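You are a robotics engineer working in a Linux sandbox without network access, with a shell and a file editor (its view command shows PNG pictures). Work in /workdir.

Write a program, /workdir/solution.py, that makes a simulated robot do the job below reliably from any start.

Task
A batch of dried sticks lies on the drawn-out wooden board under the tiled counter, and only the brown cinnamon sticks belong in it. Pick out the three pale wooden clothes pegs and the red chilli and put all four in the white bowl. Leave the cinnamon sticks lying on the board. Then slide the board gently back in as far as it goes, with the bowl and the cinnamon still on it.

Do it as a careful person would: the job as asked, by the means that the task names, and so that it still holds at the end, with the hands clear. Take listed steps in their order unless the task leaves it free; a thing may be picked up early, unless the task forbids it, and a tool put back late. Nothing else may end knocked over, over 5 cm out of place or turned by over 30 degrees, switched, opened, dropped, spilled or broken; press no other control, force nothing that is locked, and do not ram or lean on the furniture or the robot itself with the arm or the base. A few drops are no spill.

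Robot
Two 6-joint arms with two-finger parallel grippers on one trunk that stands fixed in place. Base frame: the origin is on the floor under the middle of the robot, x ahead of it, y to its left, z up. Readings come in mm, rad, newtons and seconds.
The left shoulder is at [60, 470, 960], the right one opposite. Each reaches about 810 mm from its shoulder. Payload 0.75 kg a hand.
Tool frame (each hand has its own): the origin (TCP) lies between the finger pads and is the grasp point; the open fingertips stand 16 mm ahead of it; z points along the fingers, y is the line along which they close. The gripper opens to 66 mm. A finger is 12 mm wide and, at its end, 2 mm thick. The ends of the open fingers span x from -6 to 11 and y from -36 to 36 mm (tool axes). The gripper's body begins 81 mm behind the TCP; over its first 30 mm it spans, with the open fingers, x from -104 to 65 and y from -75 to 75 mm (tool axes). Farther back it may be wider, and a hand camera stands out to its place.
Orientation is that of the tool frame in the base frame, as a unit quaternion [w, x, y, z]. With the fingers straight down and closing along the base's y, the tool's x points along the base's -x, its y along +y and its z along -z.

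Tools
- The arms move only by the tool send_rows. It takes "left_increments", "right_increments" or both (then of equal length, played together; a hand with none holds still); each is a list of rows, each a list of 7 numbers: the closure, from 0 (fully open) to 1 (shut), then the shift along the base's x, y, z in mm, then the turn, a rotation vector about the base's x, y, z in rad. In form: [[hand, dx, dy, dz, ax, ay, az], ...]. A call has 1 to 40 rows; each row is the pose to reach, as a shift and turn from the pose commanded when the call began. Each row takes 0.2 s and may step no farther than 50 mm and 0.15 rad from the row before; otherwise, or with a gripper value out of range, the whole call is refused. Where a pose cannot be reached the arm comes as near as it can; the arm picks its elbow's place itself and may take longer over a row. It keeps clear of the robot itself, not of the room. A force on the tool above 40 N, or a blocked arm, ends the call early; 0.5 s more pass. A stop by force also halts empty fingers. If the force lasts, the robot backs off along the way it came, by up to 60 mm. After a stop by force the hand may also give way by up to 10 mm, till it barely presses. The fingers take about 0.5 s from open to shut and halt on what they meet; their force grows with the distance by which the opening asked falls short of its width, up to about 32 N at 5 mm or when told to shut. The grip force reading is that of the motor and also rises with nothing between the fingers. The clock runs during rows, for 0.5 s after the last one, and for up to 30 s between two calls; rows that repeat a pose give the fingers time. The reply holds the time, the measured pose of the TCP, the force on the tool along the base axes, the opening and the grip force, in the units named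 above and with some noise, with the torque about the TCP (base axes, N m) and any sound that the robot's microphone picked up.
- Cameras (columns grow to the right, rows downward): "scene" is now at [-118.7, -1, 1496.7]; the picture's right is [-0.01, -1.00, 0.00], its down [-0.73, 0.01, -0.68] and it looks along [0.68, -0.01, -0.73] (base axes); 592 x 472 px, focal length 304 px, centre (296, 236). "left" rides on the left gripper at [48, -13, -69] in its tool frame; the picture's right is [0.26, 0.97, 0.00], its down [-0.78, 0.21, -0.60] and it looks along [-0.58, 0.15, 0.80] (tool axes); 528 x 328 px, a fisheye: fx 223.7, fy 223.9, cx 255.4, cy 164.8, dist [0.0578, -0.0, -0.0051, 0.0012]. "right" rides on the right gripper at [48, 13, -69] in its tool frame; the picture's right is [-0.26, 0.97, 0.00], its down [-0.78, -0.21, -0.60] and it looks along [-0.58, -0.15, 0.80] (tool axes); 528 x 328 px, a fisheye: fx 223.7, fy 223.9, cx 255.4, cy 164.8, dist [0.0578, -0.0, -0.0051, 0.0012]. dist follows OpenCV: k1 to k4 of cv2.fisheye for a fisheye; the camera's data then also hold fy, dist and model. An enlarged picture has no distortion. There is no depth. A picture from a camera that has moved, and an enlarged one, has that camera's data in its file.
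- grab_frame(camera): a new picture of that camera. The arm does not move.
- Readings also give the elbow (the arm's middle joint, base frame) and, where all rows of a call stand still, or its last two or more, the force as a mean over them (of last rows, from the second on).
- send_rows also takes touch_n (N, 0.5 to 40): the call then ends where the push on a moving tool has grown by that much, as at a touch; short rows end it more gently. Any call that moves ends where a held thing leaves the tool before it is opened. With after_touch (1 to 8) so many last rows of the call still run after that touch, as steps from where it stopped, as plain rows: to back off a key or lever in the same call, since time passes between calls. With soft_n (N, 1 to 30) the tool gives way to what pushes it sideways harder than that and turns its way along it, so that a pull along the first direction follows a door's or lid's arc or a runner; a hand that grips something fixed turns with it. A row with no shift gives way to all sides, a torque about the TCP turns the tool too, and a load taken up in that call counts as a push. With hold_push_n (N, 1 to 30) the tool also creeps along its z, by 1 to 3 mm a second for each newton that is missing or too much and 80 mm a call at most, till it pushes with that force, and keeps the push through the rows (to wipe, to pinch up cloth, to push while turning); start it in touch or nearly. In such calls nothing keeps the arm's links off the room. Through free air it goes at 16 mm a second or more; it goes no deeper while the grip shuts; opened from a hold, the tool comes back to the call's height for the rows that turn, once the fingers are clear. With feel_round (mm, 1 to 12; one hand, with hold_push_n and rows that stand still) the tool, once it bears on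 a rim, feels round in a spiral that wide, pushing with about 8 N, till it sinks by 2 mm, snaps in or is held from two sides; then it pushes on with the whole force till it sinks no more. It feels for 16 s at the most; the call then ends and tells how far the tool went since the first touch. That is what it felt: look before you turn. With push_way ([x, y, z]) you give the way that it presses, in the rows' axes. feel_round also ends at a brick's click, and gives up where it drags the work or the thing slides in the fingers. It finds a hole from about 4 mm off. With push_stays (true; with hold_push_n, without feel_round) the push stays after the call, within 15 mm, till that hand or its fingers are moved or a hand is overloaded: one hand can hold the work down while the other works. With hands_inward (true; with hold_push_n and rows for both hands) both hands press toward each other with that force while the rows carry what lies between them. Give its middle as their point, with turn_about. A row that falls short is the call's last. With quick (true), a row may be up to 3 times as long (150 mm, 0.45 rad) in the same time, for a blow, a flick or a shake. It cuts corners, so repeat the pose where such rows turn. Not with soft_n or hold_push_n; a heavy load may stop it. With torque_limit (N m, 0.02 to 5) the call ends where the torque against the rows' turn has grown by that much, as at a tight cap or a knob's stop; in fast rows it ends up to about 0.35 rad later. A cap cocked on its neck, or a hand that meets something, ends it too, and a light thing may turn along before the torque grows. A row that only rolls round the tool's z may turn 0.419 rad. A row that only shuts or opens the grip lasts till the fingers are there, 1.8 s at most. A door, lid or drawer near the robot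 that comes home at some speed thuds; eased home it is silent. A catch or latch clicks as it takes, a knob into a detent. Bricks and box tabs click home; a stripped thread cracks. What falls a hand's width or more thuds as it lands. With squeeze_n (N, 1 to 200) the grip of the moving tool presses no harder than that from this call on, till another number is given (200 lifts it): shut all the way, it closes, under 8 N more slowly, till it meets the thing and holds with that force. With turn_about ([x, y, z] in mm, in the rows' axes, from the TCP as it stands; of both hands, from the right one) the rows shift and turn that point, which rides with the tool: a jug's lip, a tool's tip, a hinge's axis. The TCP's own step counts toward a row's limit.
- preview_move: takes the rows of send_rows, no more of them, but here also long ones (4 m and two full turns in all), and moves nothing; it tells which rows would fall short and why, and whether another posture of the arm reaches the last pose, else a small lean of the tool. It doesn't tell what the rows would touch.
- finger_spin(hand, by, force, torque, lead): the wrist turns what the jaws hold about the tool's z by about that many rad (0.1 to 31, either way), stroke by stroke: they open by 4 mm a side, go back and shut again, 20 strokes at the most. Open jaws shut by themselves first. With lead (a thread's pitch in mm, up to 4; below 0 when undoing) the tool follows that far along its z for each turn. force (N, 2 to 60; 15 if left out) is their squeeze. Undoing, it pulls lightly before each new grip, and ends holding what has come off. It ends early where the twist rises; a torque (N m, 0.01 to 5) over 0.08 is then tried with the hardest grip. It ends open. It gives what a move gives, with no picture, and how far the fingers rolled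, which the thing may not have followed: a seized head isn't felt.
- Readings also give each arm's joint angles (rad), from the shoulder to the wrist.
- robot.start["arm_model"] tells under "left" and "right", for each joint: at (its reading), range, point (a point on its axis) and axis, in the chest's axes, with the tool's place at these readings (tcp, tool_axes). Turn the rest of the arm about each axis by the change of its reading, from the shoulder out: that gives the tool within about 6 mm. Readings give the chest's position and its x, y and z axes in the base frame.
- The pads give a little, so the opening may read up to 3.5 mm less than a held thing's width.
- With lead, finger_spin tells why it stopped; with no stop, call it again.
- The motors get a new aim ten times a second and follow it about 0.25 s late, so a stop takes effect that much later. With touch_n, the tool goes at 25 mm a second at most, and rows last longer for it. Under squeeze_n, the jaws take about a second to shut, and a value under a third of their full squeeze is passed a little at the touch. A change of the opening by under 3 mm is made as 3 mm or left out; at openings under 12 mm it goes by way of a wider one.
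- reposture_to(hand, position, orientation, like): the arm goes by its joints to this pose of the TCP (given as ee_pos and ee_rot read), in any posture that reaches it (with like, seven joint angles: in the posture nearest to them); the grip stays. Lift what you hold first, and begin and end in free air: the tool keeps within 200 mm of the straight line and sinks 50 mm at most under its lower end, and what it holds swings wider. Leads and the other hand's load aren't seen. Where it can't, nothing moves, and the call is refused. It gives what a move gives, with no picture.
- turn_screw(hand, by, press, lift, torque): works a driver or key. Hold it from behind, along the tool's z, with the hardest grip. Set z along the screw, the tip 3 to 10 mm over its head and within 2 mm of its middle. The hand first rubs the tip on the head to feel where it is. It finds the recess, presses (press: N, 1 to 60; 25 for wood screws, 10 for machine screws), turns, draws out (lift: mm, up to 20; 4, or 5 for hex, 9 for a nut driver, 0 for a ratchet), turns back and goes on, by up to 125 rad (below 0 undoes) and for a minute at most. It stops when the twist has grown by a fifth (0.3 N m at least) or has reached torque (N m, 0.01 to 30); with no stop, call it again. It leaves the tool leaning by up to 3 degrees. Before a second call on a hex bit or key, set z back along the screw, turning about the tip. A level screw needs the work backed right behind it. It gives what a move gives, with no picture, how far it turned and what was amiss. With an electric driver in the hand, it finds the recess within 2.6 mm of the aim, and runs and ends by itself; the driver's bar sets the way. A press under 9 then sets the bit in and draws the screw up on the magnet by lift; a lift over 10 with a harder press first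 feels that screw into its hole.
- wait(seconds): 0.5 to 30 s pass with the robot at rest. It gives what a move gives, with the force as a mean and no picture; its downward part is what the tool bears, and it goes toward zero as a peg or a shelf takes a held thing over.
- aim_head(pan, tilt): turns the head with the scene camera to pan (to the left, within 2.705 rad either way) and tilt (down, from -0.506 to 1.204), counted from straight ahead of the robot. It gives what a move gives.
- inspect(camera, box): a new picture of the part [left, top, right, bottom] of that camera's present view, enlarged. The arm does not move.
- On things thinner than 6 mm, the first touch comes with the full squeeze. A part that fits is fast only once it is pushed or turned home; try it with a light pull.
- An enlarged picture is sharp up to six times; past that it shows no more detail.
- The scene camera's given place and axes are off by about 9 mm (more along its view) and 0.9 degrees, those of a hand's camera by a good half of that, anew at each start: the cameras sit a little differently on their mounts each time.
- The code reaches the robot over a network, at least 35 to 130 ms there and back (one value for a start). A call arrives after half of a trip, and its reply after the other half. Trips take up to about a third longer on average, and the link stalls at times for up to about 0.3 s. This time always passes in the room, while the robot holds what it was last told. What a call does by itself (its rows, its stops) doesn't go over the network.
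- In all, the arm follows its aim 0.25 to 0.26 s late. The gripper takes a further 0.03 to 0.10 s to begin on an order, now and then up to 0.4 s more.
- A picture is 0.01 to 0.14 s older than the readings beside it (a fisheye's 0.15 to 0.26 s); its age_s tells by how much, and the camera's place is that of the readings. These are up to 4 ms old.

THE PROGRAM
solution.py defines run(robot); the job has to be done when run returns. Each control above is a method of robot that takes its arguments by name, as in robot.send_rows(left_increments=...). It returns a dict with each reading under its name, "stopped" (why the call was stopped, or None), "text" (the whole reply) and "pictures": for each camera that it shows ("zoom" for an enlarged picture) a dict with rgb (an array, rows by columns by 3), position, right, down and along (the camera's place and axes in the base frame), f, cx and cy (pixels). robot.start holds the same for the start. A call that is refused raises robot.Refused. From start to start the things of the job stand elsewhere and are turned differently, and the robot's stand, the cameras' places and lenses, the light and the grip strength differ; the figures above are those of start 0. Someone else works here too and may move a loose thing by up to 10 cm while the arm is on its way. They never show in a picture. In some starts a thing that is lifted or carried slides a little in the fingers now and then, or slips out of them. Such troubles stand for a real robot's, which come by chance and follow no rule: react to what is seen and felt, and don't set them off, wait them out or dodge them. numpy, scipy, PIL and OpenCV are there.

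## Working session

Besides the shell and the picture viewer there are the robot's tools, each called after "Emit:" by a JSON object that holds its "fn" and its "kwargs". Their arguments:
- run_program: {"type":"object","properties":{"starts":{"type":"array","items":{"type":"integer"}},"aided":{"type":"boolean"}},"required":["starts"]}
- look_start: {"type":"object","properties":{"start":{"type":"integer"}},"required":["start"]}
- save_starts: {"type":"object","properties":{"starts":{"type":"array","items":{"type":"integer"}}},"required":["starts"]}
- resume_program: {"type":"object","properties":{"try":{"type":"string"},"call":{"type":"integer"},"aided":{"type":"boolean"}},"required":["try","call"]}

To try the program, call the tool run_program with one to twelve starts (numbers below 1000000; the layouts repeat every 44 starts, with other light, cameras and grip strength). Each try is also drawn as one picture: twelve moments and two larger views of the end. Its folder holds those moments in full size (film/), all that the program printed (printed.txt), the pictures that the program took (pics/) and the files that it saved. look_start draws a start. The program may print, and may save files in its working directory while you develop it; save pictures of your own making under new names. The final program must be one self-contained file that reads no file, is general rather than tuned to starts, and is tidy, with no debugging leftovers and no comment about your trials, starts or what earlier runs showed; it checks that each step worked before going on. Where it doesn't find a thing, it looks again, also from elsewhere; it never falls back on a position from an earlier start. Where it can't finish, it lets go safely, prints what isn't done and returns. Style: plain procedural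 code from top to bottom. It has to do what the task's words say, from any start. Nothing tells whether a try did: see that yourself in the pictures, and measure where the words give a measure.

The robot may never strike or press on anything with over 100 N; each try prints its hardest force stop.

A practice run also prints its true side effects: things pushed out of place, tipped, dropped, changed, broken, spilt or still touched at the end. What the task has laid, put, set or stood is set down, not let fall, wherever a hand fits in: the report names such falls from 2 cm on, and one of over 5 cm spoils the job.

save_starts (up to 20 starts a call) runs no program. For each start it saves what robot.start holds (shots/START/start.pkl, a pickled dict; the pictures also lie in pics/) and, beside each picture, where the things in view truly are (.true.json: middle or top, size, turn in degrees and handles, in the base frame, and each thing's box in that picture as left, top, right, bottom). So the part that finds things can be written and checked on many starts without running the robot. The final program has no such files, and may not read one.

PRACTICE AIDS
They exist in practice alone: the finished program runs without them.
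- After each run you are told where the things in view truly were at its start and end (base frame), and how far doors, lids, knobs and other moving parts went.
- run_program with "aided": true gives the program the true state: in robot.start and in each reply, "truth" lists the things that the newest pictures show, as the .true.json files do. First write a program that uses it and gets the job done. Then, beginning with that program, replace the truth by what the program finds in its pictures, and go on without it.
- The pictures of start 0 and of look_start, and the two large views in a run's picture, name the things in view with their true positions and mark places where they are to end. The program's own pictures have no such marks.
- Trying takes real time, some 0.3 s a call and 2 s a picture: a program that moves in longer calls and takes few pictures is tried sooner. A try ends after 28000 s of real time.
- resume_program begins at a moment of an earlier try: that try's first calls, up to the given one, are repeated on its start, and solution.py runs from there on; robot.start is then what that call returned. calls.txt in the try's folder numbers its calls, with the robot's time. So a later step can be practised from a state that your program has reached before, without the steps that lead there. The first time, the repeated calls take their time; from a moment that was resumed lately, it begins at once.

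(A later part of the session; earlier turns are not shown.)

```bash
cd /workdir/dev; cat parts/p2_vision.py
```

```text
# ---------------------------------------------------------------- pictures

def project(picture, points):
    """Pixels at which the points appear; far outside for points behind the camera."""
    offset = points - picture["position"]
    x, y, z = offset @ picture["right"], offset @ picture["down"], offset @ picture["along"]
    if picture.get("model") == "fisheye":
        radius = np.hypot(x, y) + 1e-9
        angle = np.minimum(np.arctan2(radius, z), 1.5)
        scale = angle * np.polyval([*picture["dist"][::-1], 1.0], angle ** 2) / radius
    else:
        scale = 1.0 / np.maximum(z, 1.0)
    return np.stack([picture["cx"] + picture["f"] * x * scale,
                     picture["cy"] + picture.get("fy", picture["f"]) * y * scale], -1)


def sample(image, pixels):
    """The image's values at a two-dimensional array of pixels, zero outside of it."""
    pixels = np.clip(pixels, -9, 9999).astype(np.float32)
    return cv2.remap(image.astype(np.float32), pixels[..., 0], pixels[..., 1], cv2.INTER_LINEAR)


def top_view(picture, middle, half, height, step):
    """The picture as seen on a level square: its points, log colours and which are in sight."""
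    ticks = np.arange(-half, half + step / 2, step)
    x, y = np.meshgrid(middle[0] + ticks, middle[1] + ticks)
    points = np.stack([x, y, np.full_like(x, height)], -1)
    pixels = project(picture, points)
    clear = picture.get("clear", np.ones(picture["rgb"].shape[:2]))
    return points, np.log(sample(picture["rgb"], pixels) + 4.0), sample(clear, pixels) > 0.99


def cast(picture, points, height):
    """Where the points seem to lie on the level plane at this height."""
    eye = picture["position"]
    return eye + (points - eye) * ((eye[2] - height) / np.maximum(eye[2] - points[..., 2], 1.0))[..., None]


def fill_hull(shape, pixels):
    mask = np.zeros(shape, np.uint8)
    corners = np.round(np.clip(pixels, -4000, 4000) * 16).astype(np.int32)
    cv2.fillConvexPoly(mask, cv2.convexHull(corners.reshape(-1, 2)), 1, shift=4)
    return mask > 0


def grow(mask, pixels):
    """The mask widened by so many pixels, or narrowed where that number is negative."""
    disc = cv2.getStructuringElement(cv2.MORPH_ELLIPSE, (2 * abs(pixels) + 1,) * 2)
    return (cv2.dilate if pixels > 0 else cv2.erode)(mask.astype(np.uint8), disc) > 0


def match(image, weights):
    """The weighted sum of the image round each of its points."""
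    return cv2.filter2D(image.astype(np.float32), -1, weights, borderType=cv2.BORDER_CONSTANT)


def peak(score, points):
    """The place of the highest score, refined between the grid's points, and that score."""
    row, column = np.unravel_index(score.argmax(), score.shape)
    near = np.s_[max(row - 2, 0):row + 3, max(column - 2, 0):column + 3]
    weight = np.maximum(score[near] - 0.85 * abs(score[row, column]), 0.0) + 1e-9
    return np.tensordot(weight, points[near], 2) / weight.sum(), score[row, column]


def log_colour(picture):
    return np.log(cv2.GaussianBlur(picture["rgb"].astype(np.float32), (0, 0), 0.8) + 4.0)


def climb(contrast, x, widths):
    """Improve the numbers x for the highest contrast(x, width), with ever narrower edges."""
    for width in widths:
        simplex = np.vstack([x, x + 0.55 * width * np.eye(len(x))])
        x = minimize(lambda x: -contrast(x, width), x, method="Nelder-Mead",
                     options={"initial_simplex": simplex, "xatol": 0.2, "fatol": 1e-4}).x
    return x


# ---------------------------------------------------------------- the board

def board_axes(board):
    """The direction in which the board slides in, and the one across it to the left."""
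    return unit(board["heading"]), unit(board["heading"] + np.pi / 2)


def on_board(board, points):
    """How far behind the board's front and how far to the left of its middle the points lie."""
    inward, left = board_axes(board)
    return (points - board["front"]) @ inward, (points - board["front"]) @ left


def inside_edge(board, points):
    """How far the points lie inside the board's outline."""
    depth, side = on_board(board, points)
    ahead = np.maximum(BOARD_NOSE - depth, 0.0) / BOARD_NOSE
    across = np.abs(side) / BOARD_HALF_WIDTH + 1e-9
    radius = np.hypot(ahead, across)
    return (1.0 - radius) * radius / np.hypot(ahead / BOARD_NOSE, across / BOARD_HALF_WIDTH)


def board_outline(board, eye):
    """Points round the free part of the board as the eye sees it, and their outward normals."""
    inward, left = board_axes(board)
    angle = np.linspace(-np.pi / 2, np.pi / 2, 61)
    straight = np.linspace(BOARD_NOSE, BOARD_NOSE + 150.0, 12)
    depth = np.r_[straight, BOARD_NOSE * (1 - np.cos(angle)), straight]
    angle = np.r_[np.full(12, -np.pi / 2), angle, np.full(12, np.pi / 2)]
    points = board["front"] + np.outer(depth, inward) + np.outer(BOARD_HALF_WIDTH * np.sin(angle), left)
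    normals = np.outer(-np.cos(angle) / BOARD_NOSE, inward) + np.outer(np.sin(angle) / BOARD_HALF_WIDTH, left)
    normals /= norm(normals)[:, None]
    facing = ((eye - points) * normals).sum(1) > 0
    return points - np.outer(facing, BOARD_THICKNESS * UP), normals


def woodness(picture):
    """How strongly each pixel has the board's warm yellow, from 0 to 1."""
    red, green, blue = np.moveaxis(cv2.GaussianBlur(picture["rgb"].astype(np.float32), (0, 0), 0.8), -1, 0)
    yellow = np.maximum(np.minimum(green - blue, 0.7 * (red - blue)), 0.0)
    return np.minimum(yellow / max(np.percentile(yellow, 95), 1.0), 1.0)


def edge_contrast(picture, wood, points, normals, width):
    """For each point, how much more wood there is just inside it than just outside."""
    offsets = np.array([-1.0, -0.4, 0.4, 1.0])[:, None, None] * width * normals
    values = sample(wood, project(picture, points + offsets))
    return values[:2].mean(0) - values[2:].mean(0)


def spot_board(picture):
    """Search for the board's shape wherever both arms could reach its front. Gives a rough pose."""
    step = 10.0
    points, _, _ = top_view(picture, (500.0, 0.0), 1000.0, BOARD_TOP, step)
    wood = sample(woodness(picture), project(picture, points)) ** 2
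    reach = np.max([norm(level(points - shoulder)) for shoulder in SHOULDER.values()], 0)
    x, y = np.meshgrid(*[np.arange(-660.0, 661.0, step)] * 2)
    around = np.stack([x, y, np.zeros_like(x)], -1)
    found = []
    for heading in np.radians(np.arange(-72, 73, 8)):
        trial = {"front": np.zeros(3), "heading": heading}
        inside, depth = inside_edge(trial, around), on_board(trial, around)[0]
        top = (inside > 0) & (depth < 420)
        beyond = (inside > -60) & (depth < 580) & ((inside < -10) | (depth > 520))
        score = match(wood, top / top.sum() - beyond / beyond.sum())
        front, fit = peak(np.where(reach < 850, score, -1.0), points)
        found.append({"front": front, "heading": heading, "fit": fit})
    return max(found, key=lambda board: board["fit"])


def advanced(picture, distance):
    """The picture with its camera moved along its view."""
    return dict(picture, position=picture["position"] + distance * picture["along"])


def fit_board(picture, rough):
    """Fit the board's outline, the rail over it, and how much nearer the camera is than it says."""
    wood, colour = woodness(picture), log_colour(picture)
    warmth = np.minimum(colour[..., 0] - colour[..., 2], 1.0)

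    def pose(x):
        return {"front": np.array([x[0], x[1], BOARD_TOP]), "heading": x[2] / 300.0, "counter": x[3], "advance": 3 * x[4]}

    def contrast(x, width):
        board = pose(x)
        view = advanced(picture, board["advance"])
        inward, left = board_axes(board)
        rail = level(board["front"]) + board["counter"] * inward + RAIL_BOTTOM * UP + np.outer(np.arange(-270, 271, 20), left)
        return (edge_contrast(view, wood, *board_outline(board, view["position"]), width).mean()
                + 0.5 * edge_contrast(view, warmth, rail, np.tile(inward, (len(rail), 1)), width).mean())

    fits = []
    for advance in (-10.0, 0.0, 10.0):
        x = max(([*rough["front"][:2], 300.0 * rough["heading"], depth, advance] for depth in range(380, 560, 5)),
                key=lambda x: contrast(x, 30.0))
        x = climb(contrast, np.array(x), (30.0, 15.0, 8.0, 4.0))
        fits.append(dict(pose(x), fit=contrast(x, 6.0)))
    return max(fits, key=lambda board: board["fit"])


# ---------------------------------------------------------------- the bowl

def bowl_points(middle):
    rings = BOWL_PROFILE[:, :1, None] * unit(np.linspace(0, 2 * np.pi, 48, endpoint=False))
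    return level(middle) + rings + BOWL_PROFILE[:, 1:, None] * UP


def find_bowl(picture, board, guess, radius):
    """Match the bowl's white silhouette within this radius of the guess. Gives the middle of its rim and the fit."""
    step, guess = 2.0, level(guess) + RIM_HEIGHT * UP
    for half in (radius, 20.0):
        points, colour, seen = top_view(picture, guess, half + 150.0, RIM_HEIGHT, step)
        if seen.sum() < 500:
            return guess, 0.0
        blue = colour[..., 2] - colour[..., 0]
        wood, china = np.percentile(blue[seen], [20, 97])
        white = np.clip((blue - wood) / max(china - wood, 0.5) * 4.0 - 2.2, -1.0, 1.0) * seen
        outline = (cast(picture, bowl_points(guess), RIM_HEIGHT) - guess)[..., :2] / step + 75
        body, mouth = fill_hull((151, 151), outline), fill_hull((151, 151), outline[-1])
        inner, outer = mouth & ~grow(mouth, -4), grow(mouth, 4) & ~body
        shape = 0.4 * inner / inner.sum() - 0.4 * outer / outer.sum() + 0.2 * mouth / mouth.sum()
        possible = (inside_edge(board, points) > -10.0) & (on_board(board, points)[0] < board["counter"] - 40.0)
        guess, fit = peak(np.where(possible & (norm(level(points - guess)) < half), match(white, shape), -1.0), points)
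    return guess, fit


def fit_rim(picture, guess):
    """Fit the bowl's rim with its height and tilt left free. Gives its middle, its upward normal and the fit."""
    around = unit(np.linspace(0, 2 * np.pi, 120, endpoint=False))
    inside = project(picture, guess + np.array([0.65, 0.85])[:, None, None] * RIM_RADIUS * around)
    seen = sample(picture["clear"], inside) > 0.99
    if seen.sum() < 40:
        return guess, UP, 0.0
    colour, white = log_colour(picture), 1.0
    for value, spread in ((colour[..., 2] - colour[..., 0], 0.23), (colour[..., 2], 0.35)):
        white = white * np.clip(2.0 + (value - np.percentile(sample(value, inside)[seen], 70)) / spread, 0.0, 1.0)

    def contrast(x, width):
        rim = project(picture, x[:3] + RIM_RADIUS * around + np.outer(around[:, :2] @ x[3:], UP))
        outward = (np.roll(rim, 1, 0) - np.roll(rim, -1, 0))[:, ::-1] * (1.0, -1.0)
        pixels = rim + np.array([-1.0, -0.4, 0.4, 1.0])[:, None, None] * 1.5 * width * outward / norm(outward)[:, None]
        values, clear = sample(white, pixels), sample(picture["clear"], pixels).min(0) > 0.99
        unlikely = ((x[2] - RIM_HEIGHT) / 70.0) ** 2 + (norm(x[3:]) / 30.0) ** 2
        return (values[:2].mean(0) - values[2:].mean(0))[clear].sum() / (clear.sum() + 20.0) - unlikely

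    x = climb(contrast, np.r_[guess, 0.0, 0.0], (12.0, 6.0, 2.5))
    return x[:3], np.r_[-x[3:] / RIM_RADIUS, 1.0], contrast(x, 3.0)


# ---------------------------------------------------------------- pegs, chilli and cinnamon

def from_thing(thing, points):
    """Distance of the points from the thing's surface."""
    offset, axis = points - thing["at"], unit(thing["yaw"])
    half = (LENGTH[thing["kind"]] - THICKNESS) / 2
    return norm(offset - np.clip(offset @ axis, -half, half)[..., None] * axis) - THICKNESS / 2


def bar(kind, yaw, offsets, step):
    """Weights that take the mean over a thing lying at this yaw, less the mean round about it."""
    along, across = np.abs(offsets @ unit(yaw)), np.abs(offsets @ unit(yaw + np.pi / 2))

    def box(margin):
        return (np.clip((LENGTH[kind] / 2 + margin - along) / step + 0.5, 0.0, 1.0)
                * np.clip((THICKNESS / 2 + margin - across) / step + 0.5, 0.0, 1.0))

    body, around = box(0.0), box(9.0) - box(1.0)
    return (body / body.sum() - around / around.sum()).astype(np.float32)


def evidence(colour, seen, step):
    """For each kind of thing, how clearly each point's colour differs from the board's in that way."""
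    def against_board(value):
        value = np.where(seen, value - np.median(value[seen]), 0.0)
        coarse = np.clip(value * 200 + 128, 0, 255).astype(np.uint8)
        return (value - (cv2.medianBlur(coarse, 2 * int(24 / step) + 1) - 128.0) / 200) * seen

    def closed(value, gap):
        disc = cv2.getStructuringElement(cv2.MORPH_ELLIPSE, (2 * int(gap / 2 / step) + 1,) * 2)
        return cv2.morphologyEx(np.clip(value, 0.0, 1.0), cv2.MORPH_CLOSE, disc)

    red, green, blue = np.moveaxis(colour, -1, 0)
    pale, lit = against_board(green - red), against_board(green) > -0.35
    # Glare makes the board pale too, but it leaves its hue as it is.
    yellow = against_board((np.exp(green) - np.exp(blue)) / np.maximum(np.exp(red) - np.exp(blue), 15.0))
    ruddy = against_board(0.7 * red + 0.3 * blue - green)
    scarlet = closed((ruddy - 0.25) / 0.15, 8.0)
    return {"peg": closed(np.minimum(pale / 0.1, yellow / 0.04) * lit, 6.0),
            "chilli": scarlet,
            "cinnamon": np.clip((ruddy - 0.05) / 0.1, 0.0, 1.0) * ~grow(scarlet > 0.9, int(3 / step))}


def find_bars(kind, proof, points, doubt, step, most, unseen=None):
    """The best places for things of one kind, given the doubt about each place, each with its fit from 0 to 1.

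    With `unseen`, a thing may run on into that part of the view.
    """
    yaws = np.radians(np.arange(0, 180, 6))
    x, y = np.meshgrid(*[np.arange(-round(57 / step), round(57 / step) + 1) * step] * 2)
    shapes = [bar(kind, yaw, np.stack([x, y, np.zeros_like(x)], -1), step) for yaw in yaws]
    scores = np.array([match(proof, shape) for shape in shapes])
    if unseen is not None:
        scores += [0.5 * match(unseen, np.maximum(shape, 0.0)) for shape in shapes]
    score, found = scores.max(0) - doubt, []
    for _ in range(most):
        at, by_yaw = peak(score, points)[0], scores.reshape(len(yaws), -1)[:, score.argmax()]
        weight = np.maximum(by_yaw - 0.8 * abs(by_yaw.max()), 0.0) + 1e-9
        thing = {"kind": kind, "at": at, "yaw": np.angle(weight @ np.exp(2j * yaws)) / 2}
        found.append(dict(thing, fit=float((bar(kind, thing["yaw"], points - at, step) * proof).sum())))
        distance = from_thing(thing, points)
        proof = proof * (distance > 3.0)
        score[distance < 8.0] = -1.0
    return sorted(found, key=lambda thing: -thing["fit"])


def board_view(picture, world, middle, half, step, margin):
    """A top view at the things' height. Only the bare board counts as seen, not the bowl or what is beyond the edge."""
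    points, colour, seen = top_view(picture, middle, half, BOARD_TOP + THICKNESS / 2, step)
    below = cast(picture, points, BOARD_TOP)
    bowl = fill_hull(seen.shape, (cast(picture, bowl_points(world["bowl"]), points[0, 0, 2]) - points[0, 0])[..., :2] / step)
    seen &= (inside_edge(world, below) > margin) & (on_board(world, below)[0] < world["counter"] + 15.0)
    return points, colour, seen & ~grow(bowl, int(margin / step))


def find_things(picture, world, margin):
    """Everything that may be lying on the board, looking no nearer than the margin to its edge and the bowl."""
    step = 1.5
    points, colour, seen = board_view(picture, world, world["front"] + 230.0 * board_axes(world)[0], 390.0, step, margin)
    if seen.sum() < 2000:
        return []
    proofs, doubt = evidence(colour, seen, step), 1.0 * (inside_edge(world, points) < 0)
    return [thing for kind in LENGTH for thing in find_bars(kind, proofs[kind], points, doubt, step, 6)
            if thing["fit"] > FAINT * SURE_FIT[kind]]


def find_again(picture, world, thing, radius):
    """The best place for this thing, starting within the radius of where it was taken to be."""
    step, found = 1.0, thing
    for reach in (radius, 25.0):
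        # The board's edge and the bowl are off by as much as the thing is, and may have masked a part of it.
        miss = found["at"] - thing["at"]
        shifted = dict(world, front=world["front"] + miss, bowl=world["bowl"] + miss)
        points, colour, seen = board_view(picture, shifted, found["at"], reach + 80.0, step, 2.0)
        if seen.sum() < 2000:
            return dict(thing, fit=0.0)
        proof, distance = evidence(colour, seen, step)[thing["kind"]], norm(points - found["at"])
        doubt = np.maximum(distance - 22.0, 0.0) / 100.0 + (distance > reach)
        found = find_bars(thing["kind"], proof, points, doubt, step, 1, unseen=~seen)[0]
    return found
```

```bash
cd /workdir/dev; cat parts/p3_plan.py; cat ed.py build.sh
```

```text
# ---------------------------------------------------------------- planning

def shortfall(value, wanted, scale):
    return (np.maximum(wanted - value, 0.0) / scale) ** 2


def from_bowl(world, points, hollow=False):
    """Distance of the points from the bowl, taken as solid or, for a hand that reaches in, as a wall."""
    radius, height = norm(level(points - world["bowl"])), points[..., 2] - world["bowl"][2] + RIM_HEIGHT
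    wall = radius - np.interp(height, BOWL_PROFILE[:, 1], BOWL_PROFILE[:, 0])
    if hollow:
        wall = np.abs(wall + 2.0) - 2.0
    return np.where(height > RIM_HEIGHT, np.hypot(np.maximum(wall, 0.0), height - RIM_HEIGHT), 0.9 * wall)


def from_counter(world, points):
    return np.hypot(np.maximum(world["counter"] - on_board(world, points)[0], 0.0),
                    np.maximum(points[..., 2] - COUNTER_TOP, 0.0))


def hover(position, rotation, height):
    """The place this high over a pose: straight above it at first, then back along the fingers."""
    straight = min(height, 18.0)
    return position + straight * UP + (height - straight) * rotation[..., 2] / rotation[..., 2:, 2]


def reach_cost(hand, position, rotation, heights):
    """What it costs to come near the arm's limits at the pose(s) and over them."""
    slack = np.min([solve_joints(hand, hover(position, rotation, height), rotation)[1] for height in heights], 0)
    return np.where(slack > 2.0, shortfall(slack, 22.0, 10.0), np.inf)


def room_cost(world, position, rotation, opening, things, heights):
    """What it costs to bring the gripper near the bowl, the furniture and these things."""
    fingers, body = gripper_points(opening)
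    points = np.vstack([fingers, body])
    room = np.full(len(position), np.inf)
    for height in heights:
        placed = carried(points, hover(position, rotation, height), rotation)
        room = np.min([room, from_bowl(world, placed).min(1), from_counter(world, placed).min(1),
                       placed[:, len(fingers):, 2].min(1) - BOARD_TOP], 0)
    cost = np.where(room > 2.0, shortfall(room, 25.0, 9.0), np.inf)
    low = carried(np.vstack([fingers[:48], gripper_points(THICKNESS)[0][:48], body]), position, rotation)
    for thing in things:
        gap = from_thing(thing, low).min(1)
        cost += np.where(gap > -1.0, shortfall(gap, 13.0, 4.0 if thing["kind"] == "cinnamon" else 6.0), np.inf)
    return cost


def sweep_cost(thing, point, skew, others):
    """What it costs when fingers that close askew at the point(s) swing the thing toward these others."""
    spine = np.linspace(-0.5, 0.5, 9) * (LENGTH[thing["kind"]] - THICKNESS) - ((point - thing["at"]) @ unit(thing["yaw"]))[:, None]
    swept = point[:, None] + spine[..., None] * unit(thing["yaw"] + np.outer([0.0, 0.5, 1.0], skew))[:, :, None]
    cost = np.zeros(len(point))
    for other in others:
        gap = from_thing(other, swept).min(-1) - THICKNESS / 2
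        cost += shortfall(gap.min(0), np.minimum(gap[0], 14.0), 3.0 if other["kind"] == "cinnamon" else 8.0)
    return cost


def cheapest(cost, extra):
    """The index and cost of the best candidate. The dearer `extra` cost is only worked out as far as needed."""
    order = np.argsort(cost)
    best, least = order[0], np.inf
    for first in range(0, len(order), 400):
        batch = order[first:first + 400]
        batch = batch[cost[batch] < least]
        if len(batch) == 0:
            break
        total = cost[batch] + extra(batch)
        if total.min() < least:
            best, least = batch[total.argmin()], total.min()
    return best, least


def tip_down(point, rotation, opening):
    """The TCP's place(s) at which the fingertips just touch the board on either side of the point."""
    lowest = 5.0 * np.abs(rotation[..., 2, 0]) + opening / 2 * np.abs(rotation[..., 2, 1])
    return level(point) + (BOARD_TOP + lowest)[..., None] * UP - FINGERTIP * rotation[..., 2]


def plan_grasp(hand, world, thing, keep=None):
    """The best way for this hand to take the thing; with `keep`, one near that earlier plan."""
    end, skew, pitch, roll, offset = grid((0, 180), (0, -12, 12, -24, 24, -35, 35, -45, 45), (-15, 0, 10, 20, 28, 34, 40, 45, 52),
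                                          (0, -8, 8, -15, 15), np.arange(-3, 4) * 0.12 * LENGTH[thing["kind"]])
    rotation = attitude(thing["yaw"] + np.radians(end + skew), np.radians(pitch), np.radians(roll))
    point = thing["at"] + offset[:, None] * unit(thing["yaw"] + np.radians(end))
    others = [other for other in world["things"] if other is not thing and norm(other["at"] - thing["at"]) < 220.0]
    cost = (skew / 25) ** 2 + (roll / 10) ** 2 + (5.5 * offset / LENGTH[thing["kind"]]) ** 2 + ((pitch - 22) / 35) ** 2
    cost += sweep_cost(thing, point, np.radians(skew), others)
    for failed in thing["tried"][1:]:    # one failure may be chance
        cost += 2.0 * (failed["hand"] == hand) * (norm(turn_between(failed["rotation"], rotation)) < 0.15)
    if keep is not None:
        cost += (norm(turn_between(keep["rotation"], rotation)) / 0.25) ** 2 + ((offset - keep["offset"]) / 14) ** 2
    width = THICKNESS / np.cos(np.radians(skew)) + 14.0 * np.abs(np.tan(np.radians(skew)))
    plans = []
    for opening in (46.0, 34.0, 25.0):
        position = tip_down(point, rotation, opening)
        play = (opening - width) / 2
        base = np.where(play > 4.0, cost + shortfall(play, 14.0, 6.0), np.inf) + (opening * np.sin(np.radians(roll)) / 6) ** 2
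        best, total = cheapest(base + reach_cost(hand, position, rotation, (0.0, NEAR_HEIGHT, FAR_HEIGHT)),
                               lambda i: room_cost(world, position[i], rotation[i], opening, others, (0.0, NEAR_HEIGHT, 60.0)))
        plans.append({"hand": hand, "position": position[best], "rotation": rotation[best], "opening": opening,
                      "offset": offset[best], "cost": total})
    return min(plans, key=lambda plan: plan["cost"])


def hold_of(kind, rotation, offset):
    """How a thing that was taken off the board in this attitude lies in the tool frame."""
    axis = np.cross(rotation[:, 1], UP)
    axis /= norm(axis)
    middle = FINGERTIP * rotation[:, 2] + (THICKNESS / 2 - 5.0 * abs(rotation[2, 0])) * UP - offset * axis
    ends = middle + np.outer([-0.5, 0.5], axis) * (LENGTH[kind] - THICKNESS)
    return {"kind": kind, "middle": middle @ rotation, "axis": axis @ rotation, "ends": ends @ rotation}


def plan_lift(hand, world, hold):
    """How far to move sideways in lifting, so that the held thing keeps well over the board."""
    position, rotation = pose(hand)
    way, length = grid(np.arange(0, 360, 20), np.arange(0, 81, 16))
    drift = length[:, None] * unit(np.radians(way))
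    rotations, climb = np.tile(rotation, (len(drift), 1, 1)), CLEAR_HEIGHT - BOARD_TOP - STRAIGHT_LIFT
    cost = (length / 80) ** 2 + shortfall(inside_edge(world, position + rotation @ hold["middle"] + drift), 80.0, 25.0)
    for share in (0.3, 0.6, 1.0):
        passing = position + STRAIGHT_LIFT * UP + share * (drift + climb * UP)
        sagged = passing - 15.0 * UP
        cost += reach_cost(hand, passing, rotations, (0.0,)) + room_cost(world, sagged, rotations, THICKNESS, [], (0.0,))
        cost += shortfall(from_bowl(world, carried(hold["ends"], sagged, rotations)).min(1), 28.0, 8.0)
    return drift[cost.argmin()]


def plan_release(hand, world, hold):
    """The best pose in which to lay the held thing in the bowl, on what is there already."""
    pile = world["bowl"][2] - RIM_HEIGHT + BOARD_TOP + PILE[min(len(world["in_bowl"]), len(PILE) - 1)]
    outward = bearing(world["bowl"] - SHOULDER[hand])
    turn, pitch, roll, short, height = grid((0, -20, 20, -40, 40), np.arange(5, 46, 5), (0, -12, 12), (-8, 0, 8, 16), np.arange(6, 43, 4))
    rotation = attitude(outward + np.radians(turn), np.radians(pitch), np.radians(roll))
    middle = level(world["bowl"]) - short[:, None] * unit(outward) + (pile + height)[:, None] * UP
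    position = middle - rotation @ hold["middle"]
    ends = carried(hold["ends"], position, rotation)
    fits = np.minimum((-from_bowl(world, ends) - 4.0).min(1), ends[..., 2].min(1) - pile + 1.0) - THICKNESS / 2
    cost = (height / 14) ** 2 + (short / 12) ** 2 + (turn / 60) ** 2 + (roll / 20) ** 2 + shortfall(fits, 4.0, 4.0)
    cost = np.where(fits > 0.0, cost, np.inf) + reach_cost(hand, position, rotation, (0.0, NEAR_HEIGHT, FAR_HEIGHT))
    points = np.vstack(gripper_points(RELEASE_OPENING))

    def room(i):
        placed = carried(points, position[i], rotation[i])
        gap = np.minimum(from_bowl(world, placed, hollow=True), from_counter(world, placed)).min(1)
        return np.where(gap > 3.0, shortfall(gap, 16.0, 6.0), np.inf)

    best, total = cheapest(cost, room)
    return {"position": position[best], "rotation": rotation[best], "cost": total}


def plan_relay(hand, world, hold, facing):
    """Where on the board to lay the held thing, level as it was taken, so that the other hand can take it."""
    other = "left" if hand == "right" else "right"
    inward, left = board_axes(world)
    depth, side, turn = grid(np.arange(50, 260, 25), np.arange(-200, 201, 25), np.arange(-180, 180, 15))
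    spot = world["front"] + depth[:, None] * inward + side[:, None] * left + THICKNESS / 2 * UP
    rotation = Rotation.from_euler("z", turn, degrees=True).as_matrix() @ facing
    position, axis = spot - rotation @ hold["middle"], rotation @ hold["axis"]
    ends = spot[:, None] + np.outer([-0.5, 0.0, 0.5], np.ones(3)) * LENGTH[hold["kind"]] * axis[:, None]
    gap = np.min([inside_edge(world, ends) - 10.0, from_bowl(world, ends) - 35.0,
                  *[from_thing(thing, ends) for thing in world["things"]]], 0).min(1)
    cost = np.where(gap > 15.0, shortfall(gap, 45.0, 15.0), np.inf) + reach_cost(hand, position, rotation, (0.0, NEAR_HEIGHT, FAR_HEIGHT))
    takes = [attitude(bearing(way * axis), np.radians(pitch)) for way in (1, -1) for pitch in (15, 33)]
    costs = np.array([reach_cost(other, tip_down(spot, take, 46.0), take, (0.0, NEAR_HEIGHT, FAR_HEIGHT)) for take in takes])
    take = np.array(takes)[costs.argmin(0), np.arange(len(spot))]

    def room(i):
        return (room_cost(world, position[i], rotation[i], RELEASE_OPENING, world["things"], (0.0, 60.0))
                + room_cost(world, tip_down(spot[i], take[i], 46.0), take[i], 46.0, world["things"], (0.0, 60.0)))

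    best, total = cheapest(cost + costs.min(0) + (norm(level(position - pose(hand)[0])) / 300) ** 2, room)
    return {"position": position[best], "rotation": rotation[best], "cost": total}


def travel_left(world, spots, leeway):
    """How much farther the board may go in with the bowl on these spots.

    The bowl is too tall to pass under the counter, and it must not end out of place: it has to stay
    within the leeway either of its place on the board or of its place in the room.
    """
    depth, side = on_board(world, spots)
    forward, aside = world["bowl_place"][0] - depth, world["bowl_place"][1] - side
    till_astray = forward - world["slid"] + np.sqrt(np.maximum(leeway ** 2 - aside ** 2, 0.0))
    till_astray = np.where(np.hypot(forward, aside) < leeway, np.inf, np.where(np.abs(aside) < leeway, till_astray, -np.inf))
    return np.minimum(np.minimum(world["counter"] - depth - RIM_RADIUS - 4.0, world["counter"] - BOARD_HOME + 16.0), till_astray)


def plan_draw(world, gain):
    """How far to draw the bowl toward the front so that the board goes in farthest. None unless that gains so much."""
    inward, left = board_axes(world)
    length, astray = np.arange(-80.0, 360.0, 2.0), world["bowl_place"][1] - on_board(world, world["bowl"])[1]
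    shift = np.outer(astray * (1.0 - np.exp(-np.abs(length) / RIM_RADIUS)), left) - np.outer(length, inward)
    spots = world["bowl"] + shift
    worth = travel_left(world, spots, LEEWAY - 6.0) - 0.02 * np.abs(length)
    worth[inside_edge(world, spots) < BOWL_PROFILE[0, 0] + 12.0] = -np.inf
    way = level(world["bowl"]) + np.linspace(0.0, 1.0, 20)[:, None, None] * shift + (BOARD_TOP + THICKNESS / 2) * UP
    for thing in world["things"]:
        gap = from_thing(thing, way) - BOWL_PROFILE[1, 0]
        worth[gap.min(0) < np.minimum(gap[0] - 0.5, 6.0)] = -np.inf
    secure = inside_edge(world, world["bowl"]) > BOWL_PROFILE[0, 0]
    staying = travel_left(world, world["bowl"], LEEWAY) if secure else -np.inf
    return length[worth.argmax()] if worth.max() > staying + gain else None


def plan_hook(hand, world, length):
    """How this hand can hook one fingertip inside the bowl and draw it this far toward the front.

    The bowl swings into line behind the fingertip and turns as it does. So the fingertip runs along
    the line through the bowl's own place, which also undoes what an earlier draw has turned.
    """
    inward, left = board_axes(world)
    aside = np.clip(world["bowl_place"][1] - on_board(world, world["bowl"])[1], -30.0, 30.0)
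    pull, ahead = -np.sign(length) * inward, np.sqrt(HOOK_RADIUS ** 2 - aside ** 2)
    way, turn, pitch, roll = grid((-1, 1), (0, 15, 30, 40, 50), np.arange(0, 43, 7), np.arange(-21, 29, 7))
    rotation = attitude(bearing(pull) + np.radians(way * (90 - turn)), np.radians(pitch), np.radians(way * roll))
    tip = way[:, None] * HOOK_OPENING / 2 * rotation[..., 1] + FINGERTIP * rotation[..., 2]
    touch = world["bowl"] + aside * left + ahead * pull - HOOK_DEPTH * UP - tip
    start, shift = touch - 13.0 * pull, (13.0 + abs(length) + 0.6 * (HOOK_RADIUS - ahead)) * pull
    cost = ((pitch / 35) ** 2 + (turn / 60) ** 2 + ((roll - 7) / 20) ** 2
            + reach_cost(hand, start, rotation, (0.0, 36.0, 90.0)) + reach_cost(hand, start + shift, rotation, (0.0, 60.0)))
    fingers, body = gripper_points(HOOK_OPENING)
    flank = fingers[(fingers[:, 1] > 0) & (fingers[:, 2] < FINGERTIP - 10.0)]

    def room(i):
        placed = np.hstack([carried(np.vstack([fingers, body]), hover(start[i], rotation[i], height), rotation[i]) for height in (0.0, 18.0, 36.0)])
        gap = np.minimum(from_bowl(world, placed, hollow=True), from_counter(world, placed) - 10.0).min(1)
        placed = carried(flank * np.where([False, True, False], way[i, None, None], 1.0), touch[i] - 10.0 * UP, rotation[i])
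        clear = np.where(placed[..., 2] < world["bowl"][2], -from_bowl(world, placed) - 4.0, np.inf).min(1)
        return np.where(gap > 3.0, shortfall(gap, 12.0, 5.0) + shortfall(clear, 3.0, 3.5), np.inf)

    best, total = cheapest(cost, room)
    return {"hand": hand, "position": start[best], "rotation": rotation[best], "shift": shift, "cost": total}


def plan_push(hand, world, distance):
    """Where and how this hand's shut fingers can push on the board's edge over the whole distance."""
    inward, left = board_axes(world)
    side, turn, pitch = grid(np.arange(-215, 216, 10), np.arange(-75, 76, 15), (15, 25, 35))
    depth = BOARD_NOSE * (1 - np.sqrt(1 - (side / BOARD_HALF_WIDTH) ** 2))
    rotation = attitude(world["heading"] + np.radians(turn), np.radians(pitch))
    position = (world["front"] + np.outer(depth - 5.0, inward) + np.outer(side, left)
                - 0.65 * BOARD_THICKNESS * UP - FINGERTIP * rotation[..., 2])
    cost = (side / 130) ** 2 + (turn / 50) ** 2 + ((pitch - 25) / 15) ** 2
    cost = cost + reach_cost(hand, position - PUSH_RUN_UP * inward, rotation, (0.0, NEAR_HEIGHT, 130.0))
    for share in (0.5, 1.0):
        cost = cost + reach_cost(hand, position + (share * distance + 10.0) * inward, rotation, (0.0,))
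    points = np.vstack(gripper_points(0.0))

    def room(i):
        placed = carried(points, position[i], rotation[i])
        gap = np.min([from_bowl(world, placed) - 15.0, from_counter(world, placed + distance * inward),
                      *[from_thing(thing, placed) + 15.0 for thing in world["things"]]], 0).min(1)
        return np.where(gap > 10.0, shortfall(gap, 35.0, 10.0), np.inf)

    best, total = cheapest(cost, room)
    return {"hand": hand, "position": position[best], "rotation": rotation[best], "cost": total}


import re
def sub(f,a,b,n=1):
    f='/workdir/dev/parts/'+f; s=open(f).read(); assert s.count(a)==n,(f,a,s.count(a)); open(f,'w').write(s.replace(a,b))
def subfn(f,name,new):
    f='/workdir/dev/parts/'+f; s=open(f).read(); m=re.search(r'^def '+name+r'\(.*?(?=^def |^# ---|\Z)',s,re.S|re.M); assert m,name
    open(f,'w').write(s[:m.start()]+(new.strip('\n')+'\n\n\n' if new.strip() else '')+s[m.end():])
H,A,V,P,J='p0_head.py','p1_arm.py','p2_vision.py','p3_plan.py','p4_job.py'
#!/bin/bash
cd /workdir/dev; cat parts/p[0-4]_*.py > ../solution.py
[ "$1" = dbg ] && cat dbg.py >> ../solution.py
python3 -m py_compile ../solution.py && wc -l ../solution.py; rm -rf ../__pycache__
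```

```bash
cd /workdir/dev; cat parts/p4_job.py
```

```text
# ---------------------------------------------------------------- looking

def overview(robot, scene):
    """An enlarged picture of the board from the head camera, whose distance is corrected."""
    return advanced(robot.inspect(camera="scene", box=scene["box"])["pictures"]["zoom"], scene["advance"])


def hand_picture(robot, hand):
    """A picture from the hand's camera, with the part that the lens and the fingers leave clear."""
    latest.update(robot.grab_frame(camera=hand))
    picture = latest["pictures"][hand]
    rows, columns = np.indices(picture["rgb"].shape[:2])
    covered = np.hypot(columns - picture["cx"], rows - picture["cy"]) > 1.15 * picture["f"]
    fingers = gripper_points(latest[f"{hand}_opening"])[0]
    for side in (-1, 1):
        covered |= fill_hull(rows.shape, project(picture, carried(fingers[side * fingers[:, 1] > 0], *pose(hand))))
    return dict(picture, clear=~grow(covered, 10))


def sight_bowl(robot, hand, world):
    """The middle of the bowl's rim as this hand finds it from where it is, or None."""
    picture, position = hand_picture(robot, hand), pose(hand)[0]
    rough = find_bowl(picture, world, world["bowl"], 130.0)[0]
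    guesses = [world["bowl"], *[cast(picture, rough, RIM_HEIGHT + error) for error in (-16.0, -4.0, 8.0)]]
    middle, normal, fit = max((fit_rim(picture, guess) for guess in guesses), key=lambda rim: rim[2])
    return position + Rotation.from_rotvec(np.cross(normal, UP)).apply(middle - position) if fit > 0.4 else None


def find_board(robot):
    """Turn the head until the board is in view, and measure it. Gives None if it is nowhere."""
    for pan, tilt in ((0.05, 0.78), (0.4, 0.8), (-0.35, 0.8), (0.05, 0.6)):
        robot.aim_head(pan=pan, tilt=tilt)
        picture = robot.grab_frame(camera="scene")["pictures"]["scene"]
        rough = spot_board(picture)
        inward, left = board_axes(rough)
        depth, side = np.array([(-70, 0), (10, 250), (10, -250), (200, 380), (200, -380), (560, 360), (560, -360)]).T
        corners = project(picture, rough["front"] + np.outer(depth, inward) + np.outer(side, left))
        size = np.array(picture["rgb"].shape[1::-1])
        box = [int(value) for value in (*np.clip(corners.min(0), 0, size - 20), *np.clip(corners.max(0), 20, size))]
        board = fit_board(overview(robot, {"box": box, "advance": 0.0}), rough)
        if board["fit"] > 0.6:
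            return dict(board, box=box)
    return None


def measure_slide(picture, scene):
    """How far the board has gone in since it was first seen."""
    wood, inward = woodness(picture), board_axes(scene)[0]
    points, normals = board_outline(scene, picture["position"])
    nose = normals @ inward < -0.5
    slides = np.arange(-60.0, scene["counter"] - 100.0)
    fits = [edge_contrast(picture, wood, points[nose] + slide * inward, normals[nose], 5.0).mean() for slide in slides]
    return slides[np.argmax(fits)]


def shift_world(world, offset):
    world["front"], world["bowl"] = world["front"] + offset, world["bowl"] + offset
    world["offset"] = world["offset"] + offset
    for thing in world["things"]:
        thing["at"] = thing["at"] + offset


def note_bowl(scene, world):
    """Keep track of the bowl's own place on the board, which goes along where someone else moves the bowl."""
    here = np.array(on_board(world, world["bowl"]))
    if scene["bowl_seen"] is not None and norm(here - scene["bowl_seen"]) > 22.0:
        scene["bowl_place"] = scene["bowl_place"] + here - scene["bowl_seen"]
    scene["bowl_seen"], world["bowl_place"] = here, scene["bowl_place"]


def survey(robot, scene):
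    """Where the board, the bowl and the things are now, as the hands would find them. None without a bowl."""
    for hand in SHOULDER:
        park(robot, hand)
    for _ in range(3):
        picture = overview(robot, scene)
        slid, inward = measure_slide(picture, scene), board_axes(scene)[0]
        world = {"front": scene["front"] + slid * inward, "heading": scene["heading"], "counter": scene["counter"] - slid,
                 "slid": slid, "in_bowl": scene["in_bowl"], "offset": np.zeros(3)}
        world["bowl"], fit = find_bowl(picture, world, world["front"] + 230.0 * inward, 330.0)
        if fit > 0.45:
            note_bowl(scene, world)
            world["things"] = credible(scene, world, find_things(picture, world, 5.0))
            shift_world(world, np.median(scene["offsets"] or np.zeros((1, 3)), 0))
            return world
    return None


def credible(scene, world, things):
    """These finds, each with the grasps tried on it, without those that are likely to be no thing at all."""
    sure = [thing["kind"] for thing in things if thing["fit"] > SURE_FIT[thing["kind"]]]
    kept = []
    for thing in things:
        kind = thing["kind"]
        thing["tried"] = [grasp for grasp, place in scene["tried"] if norm(place - on_board(world, thing["at"])) < 15.0]
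        missing = WANTED.get(kind, np.inf) - scene["in_bowl"].count(kind)
        clear, expected = (True, missing > 0) if thing["fit"] > SURE_FIT[kind] else (False, missing > sure.count(kind))
        if kind not in WANTED or (clear and expected) or ((clear or expected) and len(thing["tried"]) < 2):
            kept.append(thing)
    return kept


def strays_among(things):
    return [thing for thing in things if thing["kind"] in WANTED]


def look_behind_bowl(robot, scene, world):
    """Look down with the hands' cameras for pegs and chilli that the bowl hides from the head."""
    hidden = level(world["bowl"]) + 90.0 * unit(bearing(world["bowl"]))
    for hand in sorted(SHOULDER, key=lambda hand: norm(hidden - SHOULDER[hand])):
        outward = level(hidden - SHOULDER[hand])
        place = SHOULDER[hand] + min(norm(outward) - 30.0, 670.0) * unit(bearing(outward)) + 20.0 * UP
        # Rolled over, the hand has its camera on the far side.
        rotation = attitude(bearing(outward), 0.7) @ Rotation.from_euler("z", 2.6).as_matrix()
        closure[hand] = 0.0
        swing(robot, hand, place, rotation)
        picture = hand_picture(robot, hand)
        park(robot, hand)
        bowl, fit = find_bowl(picture, world, world["bowl"], 50.0)
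        things = find_things(picture, dict(world, bowl=bowl if fit > 0.3 else world["bowl"]), 8.0)
        strays = strays_among(credible(scene, world, [thing for thing in things if norm(level(thing["at"] - hidden)) < 100.0]))
        if strays:
            return strays
    return []


# ---------------------------------------------------------------- pegs and chilli

def holding(hand):
    return 3.0 < latest[f"{hand}_opening"] < 17.0


def close_in(robot, scene, world, thing, grasp):
    """Bring the open fingers just over the thing, under the hand's camera. Gives the grasp as it stands then, or None."""
    hand, height, radius = grasp["hand"], FAR_HEIGHT, 60.0 if thing["tried"] else 36.0
    closure[hand] = 1.0 - grasp["opening"] / FULL_OPENING
    if not swing(robot, hand, hover(grasp["position"], grasp["rotation"], height), grasp["rotation"]):
        return None
    for _ in range(6):
        seen = find_again(hand_picture(robot, hand), world, thing, radius)
        miss = level(seen["at"] - thing["at"])
        moved = abs(np.sin(seen["yaw"] - thing["yaw"])) > 0.4 or norm(miss) > radius
        if moved or seen["fit"] < FAINT * SURE_FIT[thing["kind"]]:
            return None
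        # Distances are what a low camera tells least well, and along the thing they matter little.
        lengthwise = (miss @ unit(seen["yaw"])) * unit(seen["yaw"])
        shift_world(world, miss - lengthwise * (height == NEAR_HEIGHT))
        thing["yaw"] = seen["yaw"]
        earlier, grasp = grasp, plan_grasp(hand, world, thing, keep=grasp)
        if np.isinf(grasp["cost"]) and height > NEAR_HEIGHT:
            shift_world(world, -lengthwise)
            grasp = plan_grasp(hand, world, thing, keep=earlier)
        if np.isinf(grasp["cost"]):
            return None
        scene["offsets"].append(world["offset"])
        closure[hand] = 1.0 - grasp["opening"] / FULL_OPENING
        position, rotation = pose(hand)
        astray = norm(level(hover(grasp["position"], grasp["rotation"], height) - position))
        if height == NEAR_HEIGHT and astray < 7.0 and norm(turn_between(rotation, grasp["rotation"])) < 0.12:
            return grasp
        height, radius = max(height - 45.0, NEAR_HEIGHT), 36.0
        if not settle(robot, hand, hover(grasp["position"], grasp["rotation"], height), grasp["rotation"], tolerance=height / 5):
            return None
    return None


def pick(robot, world, thing, grasp):
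    """Go down till the fingertips touch the board, and lift the thing. Gives the hold, or None."""
    hand = grasp["hand"]
    lower(robot, hand, grasp["position"] - 14.0 * UP, grasp["rotation"])
    hold = hold_of(thing["kind"], pose(hand)[1], grasp["offset"])
    shut(robot, hand, SQUEEZE[thing["kind"]])
    if not holding(hand):
        open_to(robot, hand, grasp["opening"])
        return None
    (position, rotation), drift = pose(hand), plan_lift(hand, world, hold)
    top = CLEAR_HEIGHT - BOARD_TOP + 18.0
    climbs = np.linspace(0.0, top, 11)[1:, None]
    shares = np.maximum(climbs - STRAIGHT_LIFT, 0.0) / (top - STRAIGHT_LIFT)
    follow(robot, hand, position + climbs * UP + shares * drift, np.tile(rotation, (len(climbs), 1, 1)))
    return hold if holding(hand) else None


def let_go(robot, hand):
    """Open a little and draw the fingers out. Tells whether they held the thing till then."""
    held = holding(hand)
    open_to(robot, hand, RELEASE_OPENING)
    rise(robot, hand, CLEAR_HEIGHT)
    return held


def put_in_bowl(robot, hand, world, hold):
    """Carry the held thing to the bowl under the hand's camera, and lay it in. Tells whether it did."""
    height = FAR_HEIGHT
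    for _ in range(12):
        release = plan_release(hand, world, hold)
        if np.isinf(release["cost"]) or not holding(hand):
            return False
        over = hover(release["position"], release["rotation"], height)
        if height == FAR_HEIGHT:
            arrived = rise(robot, hand, CLEAR_HEIGHT) and swing(robot, hand, over, release["rotation"])
        else:
            arrived = settle(robot, hand, over, release["rotation"], tolerance=height / 5)
        if not arrived:
            height = FAR_HEIGHT
        elif height > NEAR_HEIGHT:
            bowl = sight_bowl(robot, hand, world)
            if bowl is None:
                return False
            miss, world["bowl"] = norm(bowl - world["bowl"]), bowl
            if miss > 35.0:
                height = FAR_HEIGHT
            elif miss < 12.0 or height == FAR_HEIGHT:
                height = max(height - 45.0, NEAR_HEIGHT)
        elif lower(robot, hand, release["position"], release["rotation"]) < 20.0:
            return let_go(robot, hand)
        else:
            height = FAR_HEIGHT
    return False


def lay_on_board(robot, hand, world, hold, grasp):
    """Lay the held thing down on a free place that the other hand reaches, or else back where it was."""
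    rise(robot, hand, CLEAR_HEIGHT)
    relay = plan_relay(hand, world, hold, grasp["rotation"])
    position, rotation = ((grasp if np.isinf(relay["cost"]) else relay)[key] for key in ("position", "rotation"))
    swing(robot, hand, hover(position, rotation, FAR_HEIGHT), rotation)
    if holding(hand):
        settle(robot, hand, hover(position, rotation, NEAR_HEIGHT), rotation, tolerance=8.0)
        lower(robot, hand, position - 8.0 * UP, rotation)
    let_go(robot, hand)


def choose(world, strays):
    """The thing to take next with its grasp, and whether that hand reaches into the bowl."""
    to_bowl = {hand: plan_release(hand, world, hold_of("peg", attitude(0.0, 0.45), 0.0))["cost"] for hand in SHOULDER}
    limit = min(max(7.0, min(to_bowl.values())), 15.0)
    options = []
    for thing in strays:
        later = 10.0 * (thing["kind"] != "chilli") + 30.0 * (thing["fit"] < SURE_FIT[thing["kind"]])
        for hand in SHOULDER:
            grasp, direct = plan_grasp(hand, world, thing), to_bowl[hand] <= limit
            tries = sum(failed["hand"] == hand for failed in thing["tried"][1:])
            cost = grasp["cost"] + later + (0.3 * to_bowl[hand] if direct else 12.0) + (2.0 * tries ** 2 if tries < 4 else np.inf)
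            options.append((cost, thing, grasp, direct))
    return min(options, key=lambda option: option[0])


def sort_things(robot, scene):
    """Put the pegs and the chilli in the bowl. Gives what isn't done, or None."""
    for _ in range(36):
        world = survey(robot, scene)
        if world is None:
            return "the bowl was not found"
        strays = strays_among(world["things"])
        if not strays and len(scene["in_bowl"]) < sum(WANTED.values()):
            strays = look_behind_bowl(robot, scene, world)
            world["things"] += strays
        if not strays:
            return None
        cost, thing, grasp, direct = choose(world, strays)
        if (np.isinf(cost) or not direct) and draw_bowl(robot, scene, world):
            continue
        if np.isinf(cost) and len(thing["tried"]) > 2:
            return f"a {thing['kind']} lies where no hand can take it"
        scene["tried"].append((grasp, np.array(on_board(world, thing["at"]))))
        if np.isinf(cost):
            continue
        hand, grasp = grasp["hand"], close_in(robot, scene, world, thing, grasp)
        hold = grasp and pick(robot, world, thing, grasp)
        if hold is None:
            continue
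        world["things"] = [other for other in world["things"] if other is not thing]
        if direct and put_in_bowl(robot, hand, world, hold):
            scene["in_bowl"].append(thing["kind"])
        elif holding(hand):
            lay_on_board(robot, hand, world, hold, grasp)
    return "a peg or the chilli is still on the board"


# ---------------------------------------------------------------- the bowl and the board

def hook_bowl(robot, world, hook):
    """Reach into the bowl under the hand's camera and pull. Tells whether the hand got as far as the bowl."""
    hand, position, rotation, shift = (hook[key] for key in ("hand", "position", "rotation", "shift"))
    closure[hand] = 1.0 - HOOK_OPENING / FULL_OPENING
    if not swing(robot, hand, hover(position, rotation, 90.0), rotation):
        return False
    for height, doubt in ((55.0, 35.0), (36.0, 22.0)):
        bowl = sight_bowl(robot, hand, world)
        if bowl is None or norm(level(bowl - world["bowl"])) > doubt:
            return False
        position, world["bowl"] = position + bowl - world["bowl"], bowl
        if not settle(robot, hand, hover(position, rotation, height), rotation, tolerance=height / 7):
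            return False
    if lower(robot, hand, position, rotation) < 8.0:
        send(robot, hand, [[0.0, 0.0, 12.0, 0.0, 0.0, 0.0]])    # takes up the play of the joints
        for share in np.linspace(0.0, 1.0, int(norm(shift) / 20.0) + 2)[1:]:
            if not glide(robot, hand, position + share * shift, rotation, step=7.0):
                break
        glide(robot, hand, pose(hand)[0] + 6.0 * UP - 12.0 * shift / norm(shift), rotation, step=7.0)
    return True


def draw_bowl(robot, scene, world):
    """Where the bowl would stop the board early, draw it forward on the board. Tells whether that was tried."""
    length = plan_draw(world, 3.0 + 1.5 * scene["draws"])
    if length is None or scene["draws"] >= 9:
        return False
    # A long way is gone in two draws, so that the second can straighten the bowl.
    length -= 90.0 * (length > 130.0)
    hook = min((plan_hook(hand, world, length) for hand in SHOULDER), key=lambda plan: plan["cost"])
    if np.isinf(hook["cost"]):
        return False
    scene["draws"] += 1
    way, goal = np.sign(length), scene["bowl_seen"][0] - length
    allowance = scene["allowance"].get((hook["hand"], way), 0.0)
    hook["shift"] *= 1.0 + allowance / norm(hook["shift"])
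    if hook_bowl(robot, world, hook):
        scene["bowl_seen"] = None
        lost = way * (scene["bowl_seen"][0] - goal) if survey(robot, scene) else np.inf
        # A hand loses much the same part of the way each time, unless its finger has slipped out.
        if lost < 22.0:
            scene["allowance"][hook["hand"], way] = np.clip(allowance + 0.8 * lost, -8.0, 25.0)
    return True


def make_room(robot, scene):
    """Set the bowl where it lets the board go in farthest. Gives what isn't done, or None."""
    while True:
        world = survey(robot, scene)
        if world is None:
            return "the bowl was not found"
        if not draw_bowl(robot, scene, world):
            return None


def push_board(robot, scene, world, goal):
    """Push the board in slowly, watching its edge, till it has slid this far. Tells whether it met its stop first."""
    push = min((plan_push(hand, world, goal - world["slid"]) for hand in SHOULDER), key=lambda plan: plan["cost"])
    if np.isinf(push["cost"]):
        return False
    hand, rotation, inward = push["hand"], push["rotation"], board_axes(world)[0]
    start = push["position"] - PUSH_RUN_UP * inward
    closure[hand] = 1.0
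    if not (swing(robot, hand, hover(start, rotation, 130.0), rotation) and settle(robot, hand, start, rotation, tolerance=8.0)
            and settle(robot, hand, start + 25.0 * inward, rotation, tolerance=6.0)):
        return False
    slid, pressed, home = world["slid"], 0.0, False
    for _ in range(40):
        gone = (pose(hand)[0] - start) @ inward
        slipped_off = gone - (slid - world["slid"]) > PUSH_RUN_UP + 45.0
        if slid > goal - 2.0 or slipped_off or home or pressed > 40.0:
            break
        step = np.clip(0.5 * (goal - slid), 4.0, 25.0)
        if not glide(robot, hand, start + (gone + step) * inward, rotation, step=step / 4):
            pressed = np.inf
        gain = (pose(hand)[0] - start) @ inward - gone
        pressed = pressed + step - gain if gain < 0.35 * step else 0.0
        slid = measure_slide(overview(robot, scene), scene)
        home = pressed > 11.0 and scene["counter"] - slid < BOARD_HOME + 16.0
    glide(robot, hand, pose(hand)[0] - 60.0 * inward, rotation)
    return home


def slide_board_in(robot, scene):
    """Slide the board in till it meets its stop or the bowl allows no more. Gives what isn't done, or None."""
    world = survey(robot, scene)
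    if world is None:
        return "the bowl was not found"
    goal = world["slid"] + max(travel_left(world, world["bowl"], LEEWAY) - 3.0, 0.0)
    for _ in range(4):
        home = push_board(robot, scene, world, goal)
        world = survey(robot, scene)
        if world is None:
            return "the bowl is no longer seen on the board"
        if home:
            return None
        if world["slid"] > goal - 8.0:
            short = world["counter"] - BOARD_HOME
            return f"the bowl keeps the board about {short:.0f} mm from its stop" if short > 10.0 else None
    return "the board would not slide in all the way"


def do_job(robot):
    """Gives what isn't done, or None."""
    for hand in SHOULDER:
        park(robot, hand)
    scene = find_board(robot)
    if scene is None:
        return "the board was not found"
    scene.update(offsets=[], tried=[], in_bowl=[], draws=0, allowance={}, bowl_place=np.zeros(2), bowl_seen=np.zeros(2))
    # Drawing the bowl forward may uncover something, so the board is looked over once more.
    problem = sort_things(robot, scene) or make_room(robot, scene) or sort_things(robot, scene)
    if problem:
        return f"{problem}, so the board stays out"
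    if len(scene["in_bowl"]) < sum(WANTED.values()):
        print(f"Only {len(scene['in_bowl'])} things were laid in the bowl, but no other peg or chilli is to be seen on the board.")
    return slide_board_in(robot, scene)


def run(robot):
    latest.update(robot.start)
    closure.update(left=0.0, right=0.0)
    try:
        problem = do_job(robot)
    except robot.Refused as refusal:
        problem = f"the robot refused a step ({refusal})"
    for hand in SHOULDER:
        if closure[hand] == 1.0 and holding(hand):
            position, rotation = pose(hand)
            lower(robot, hand, level(position) + BOARD_TOP * UP, rotation)
            let_go(robot, hand)
        park(robot, hand)
    if problem:
        print(f"Not done: {problem}.")
```

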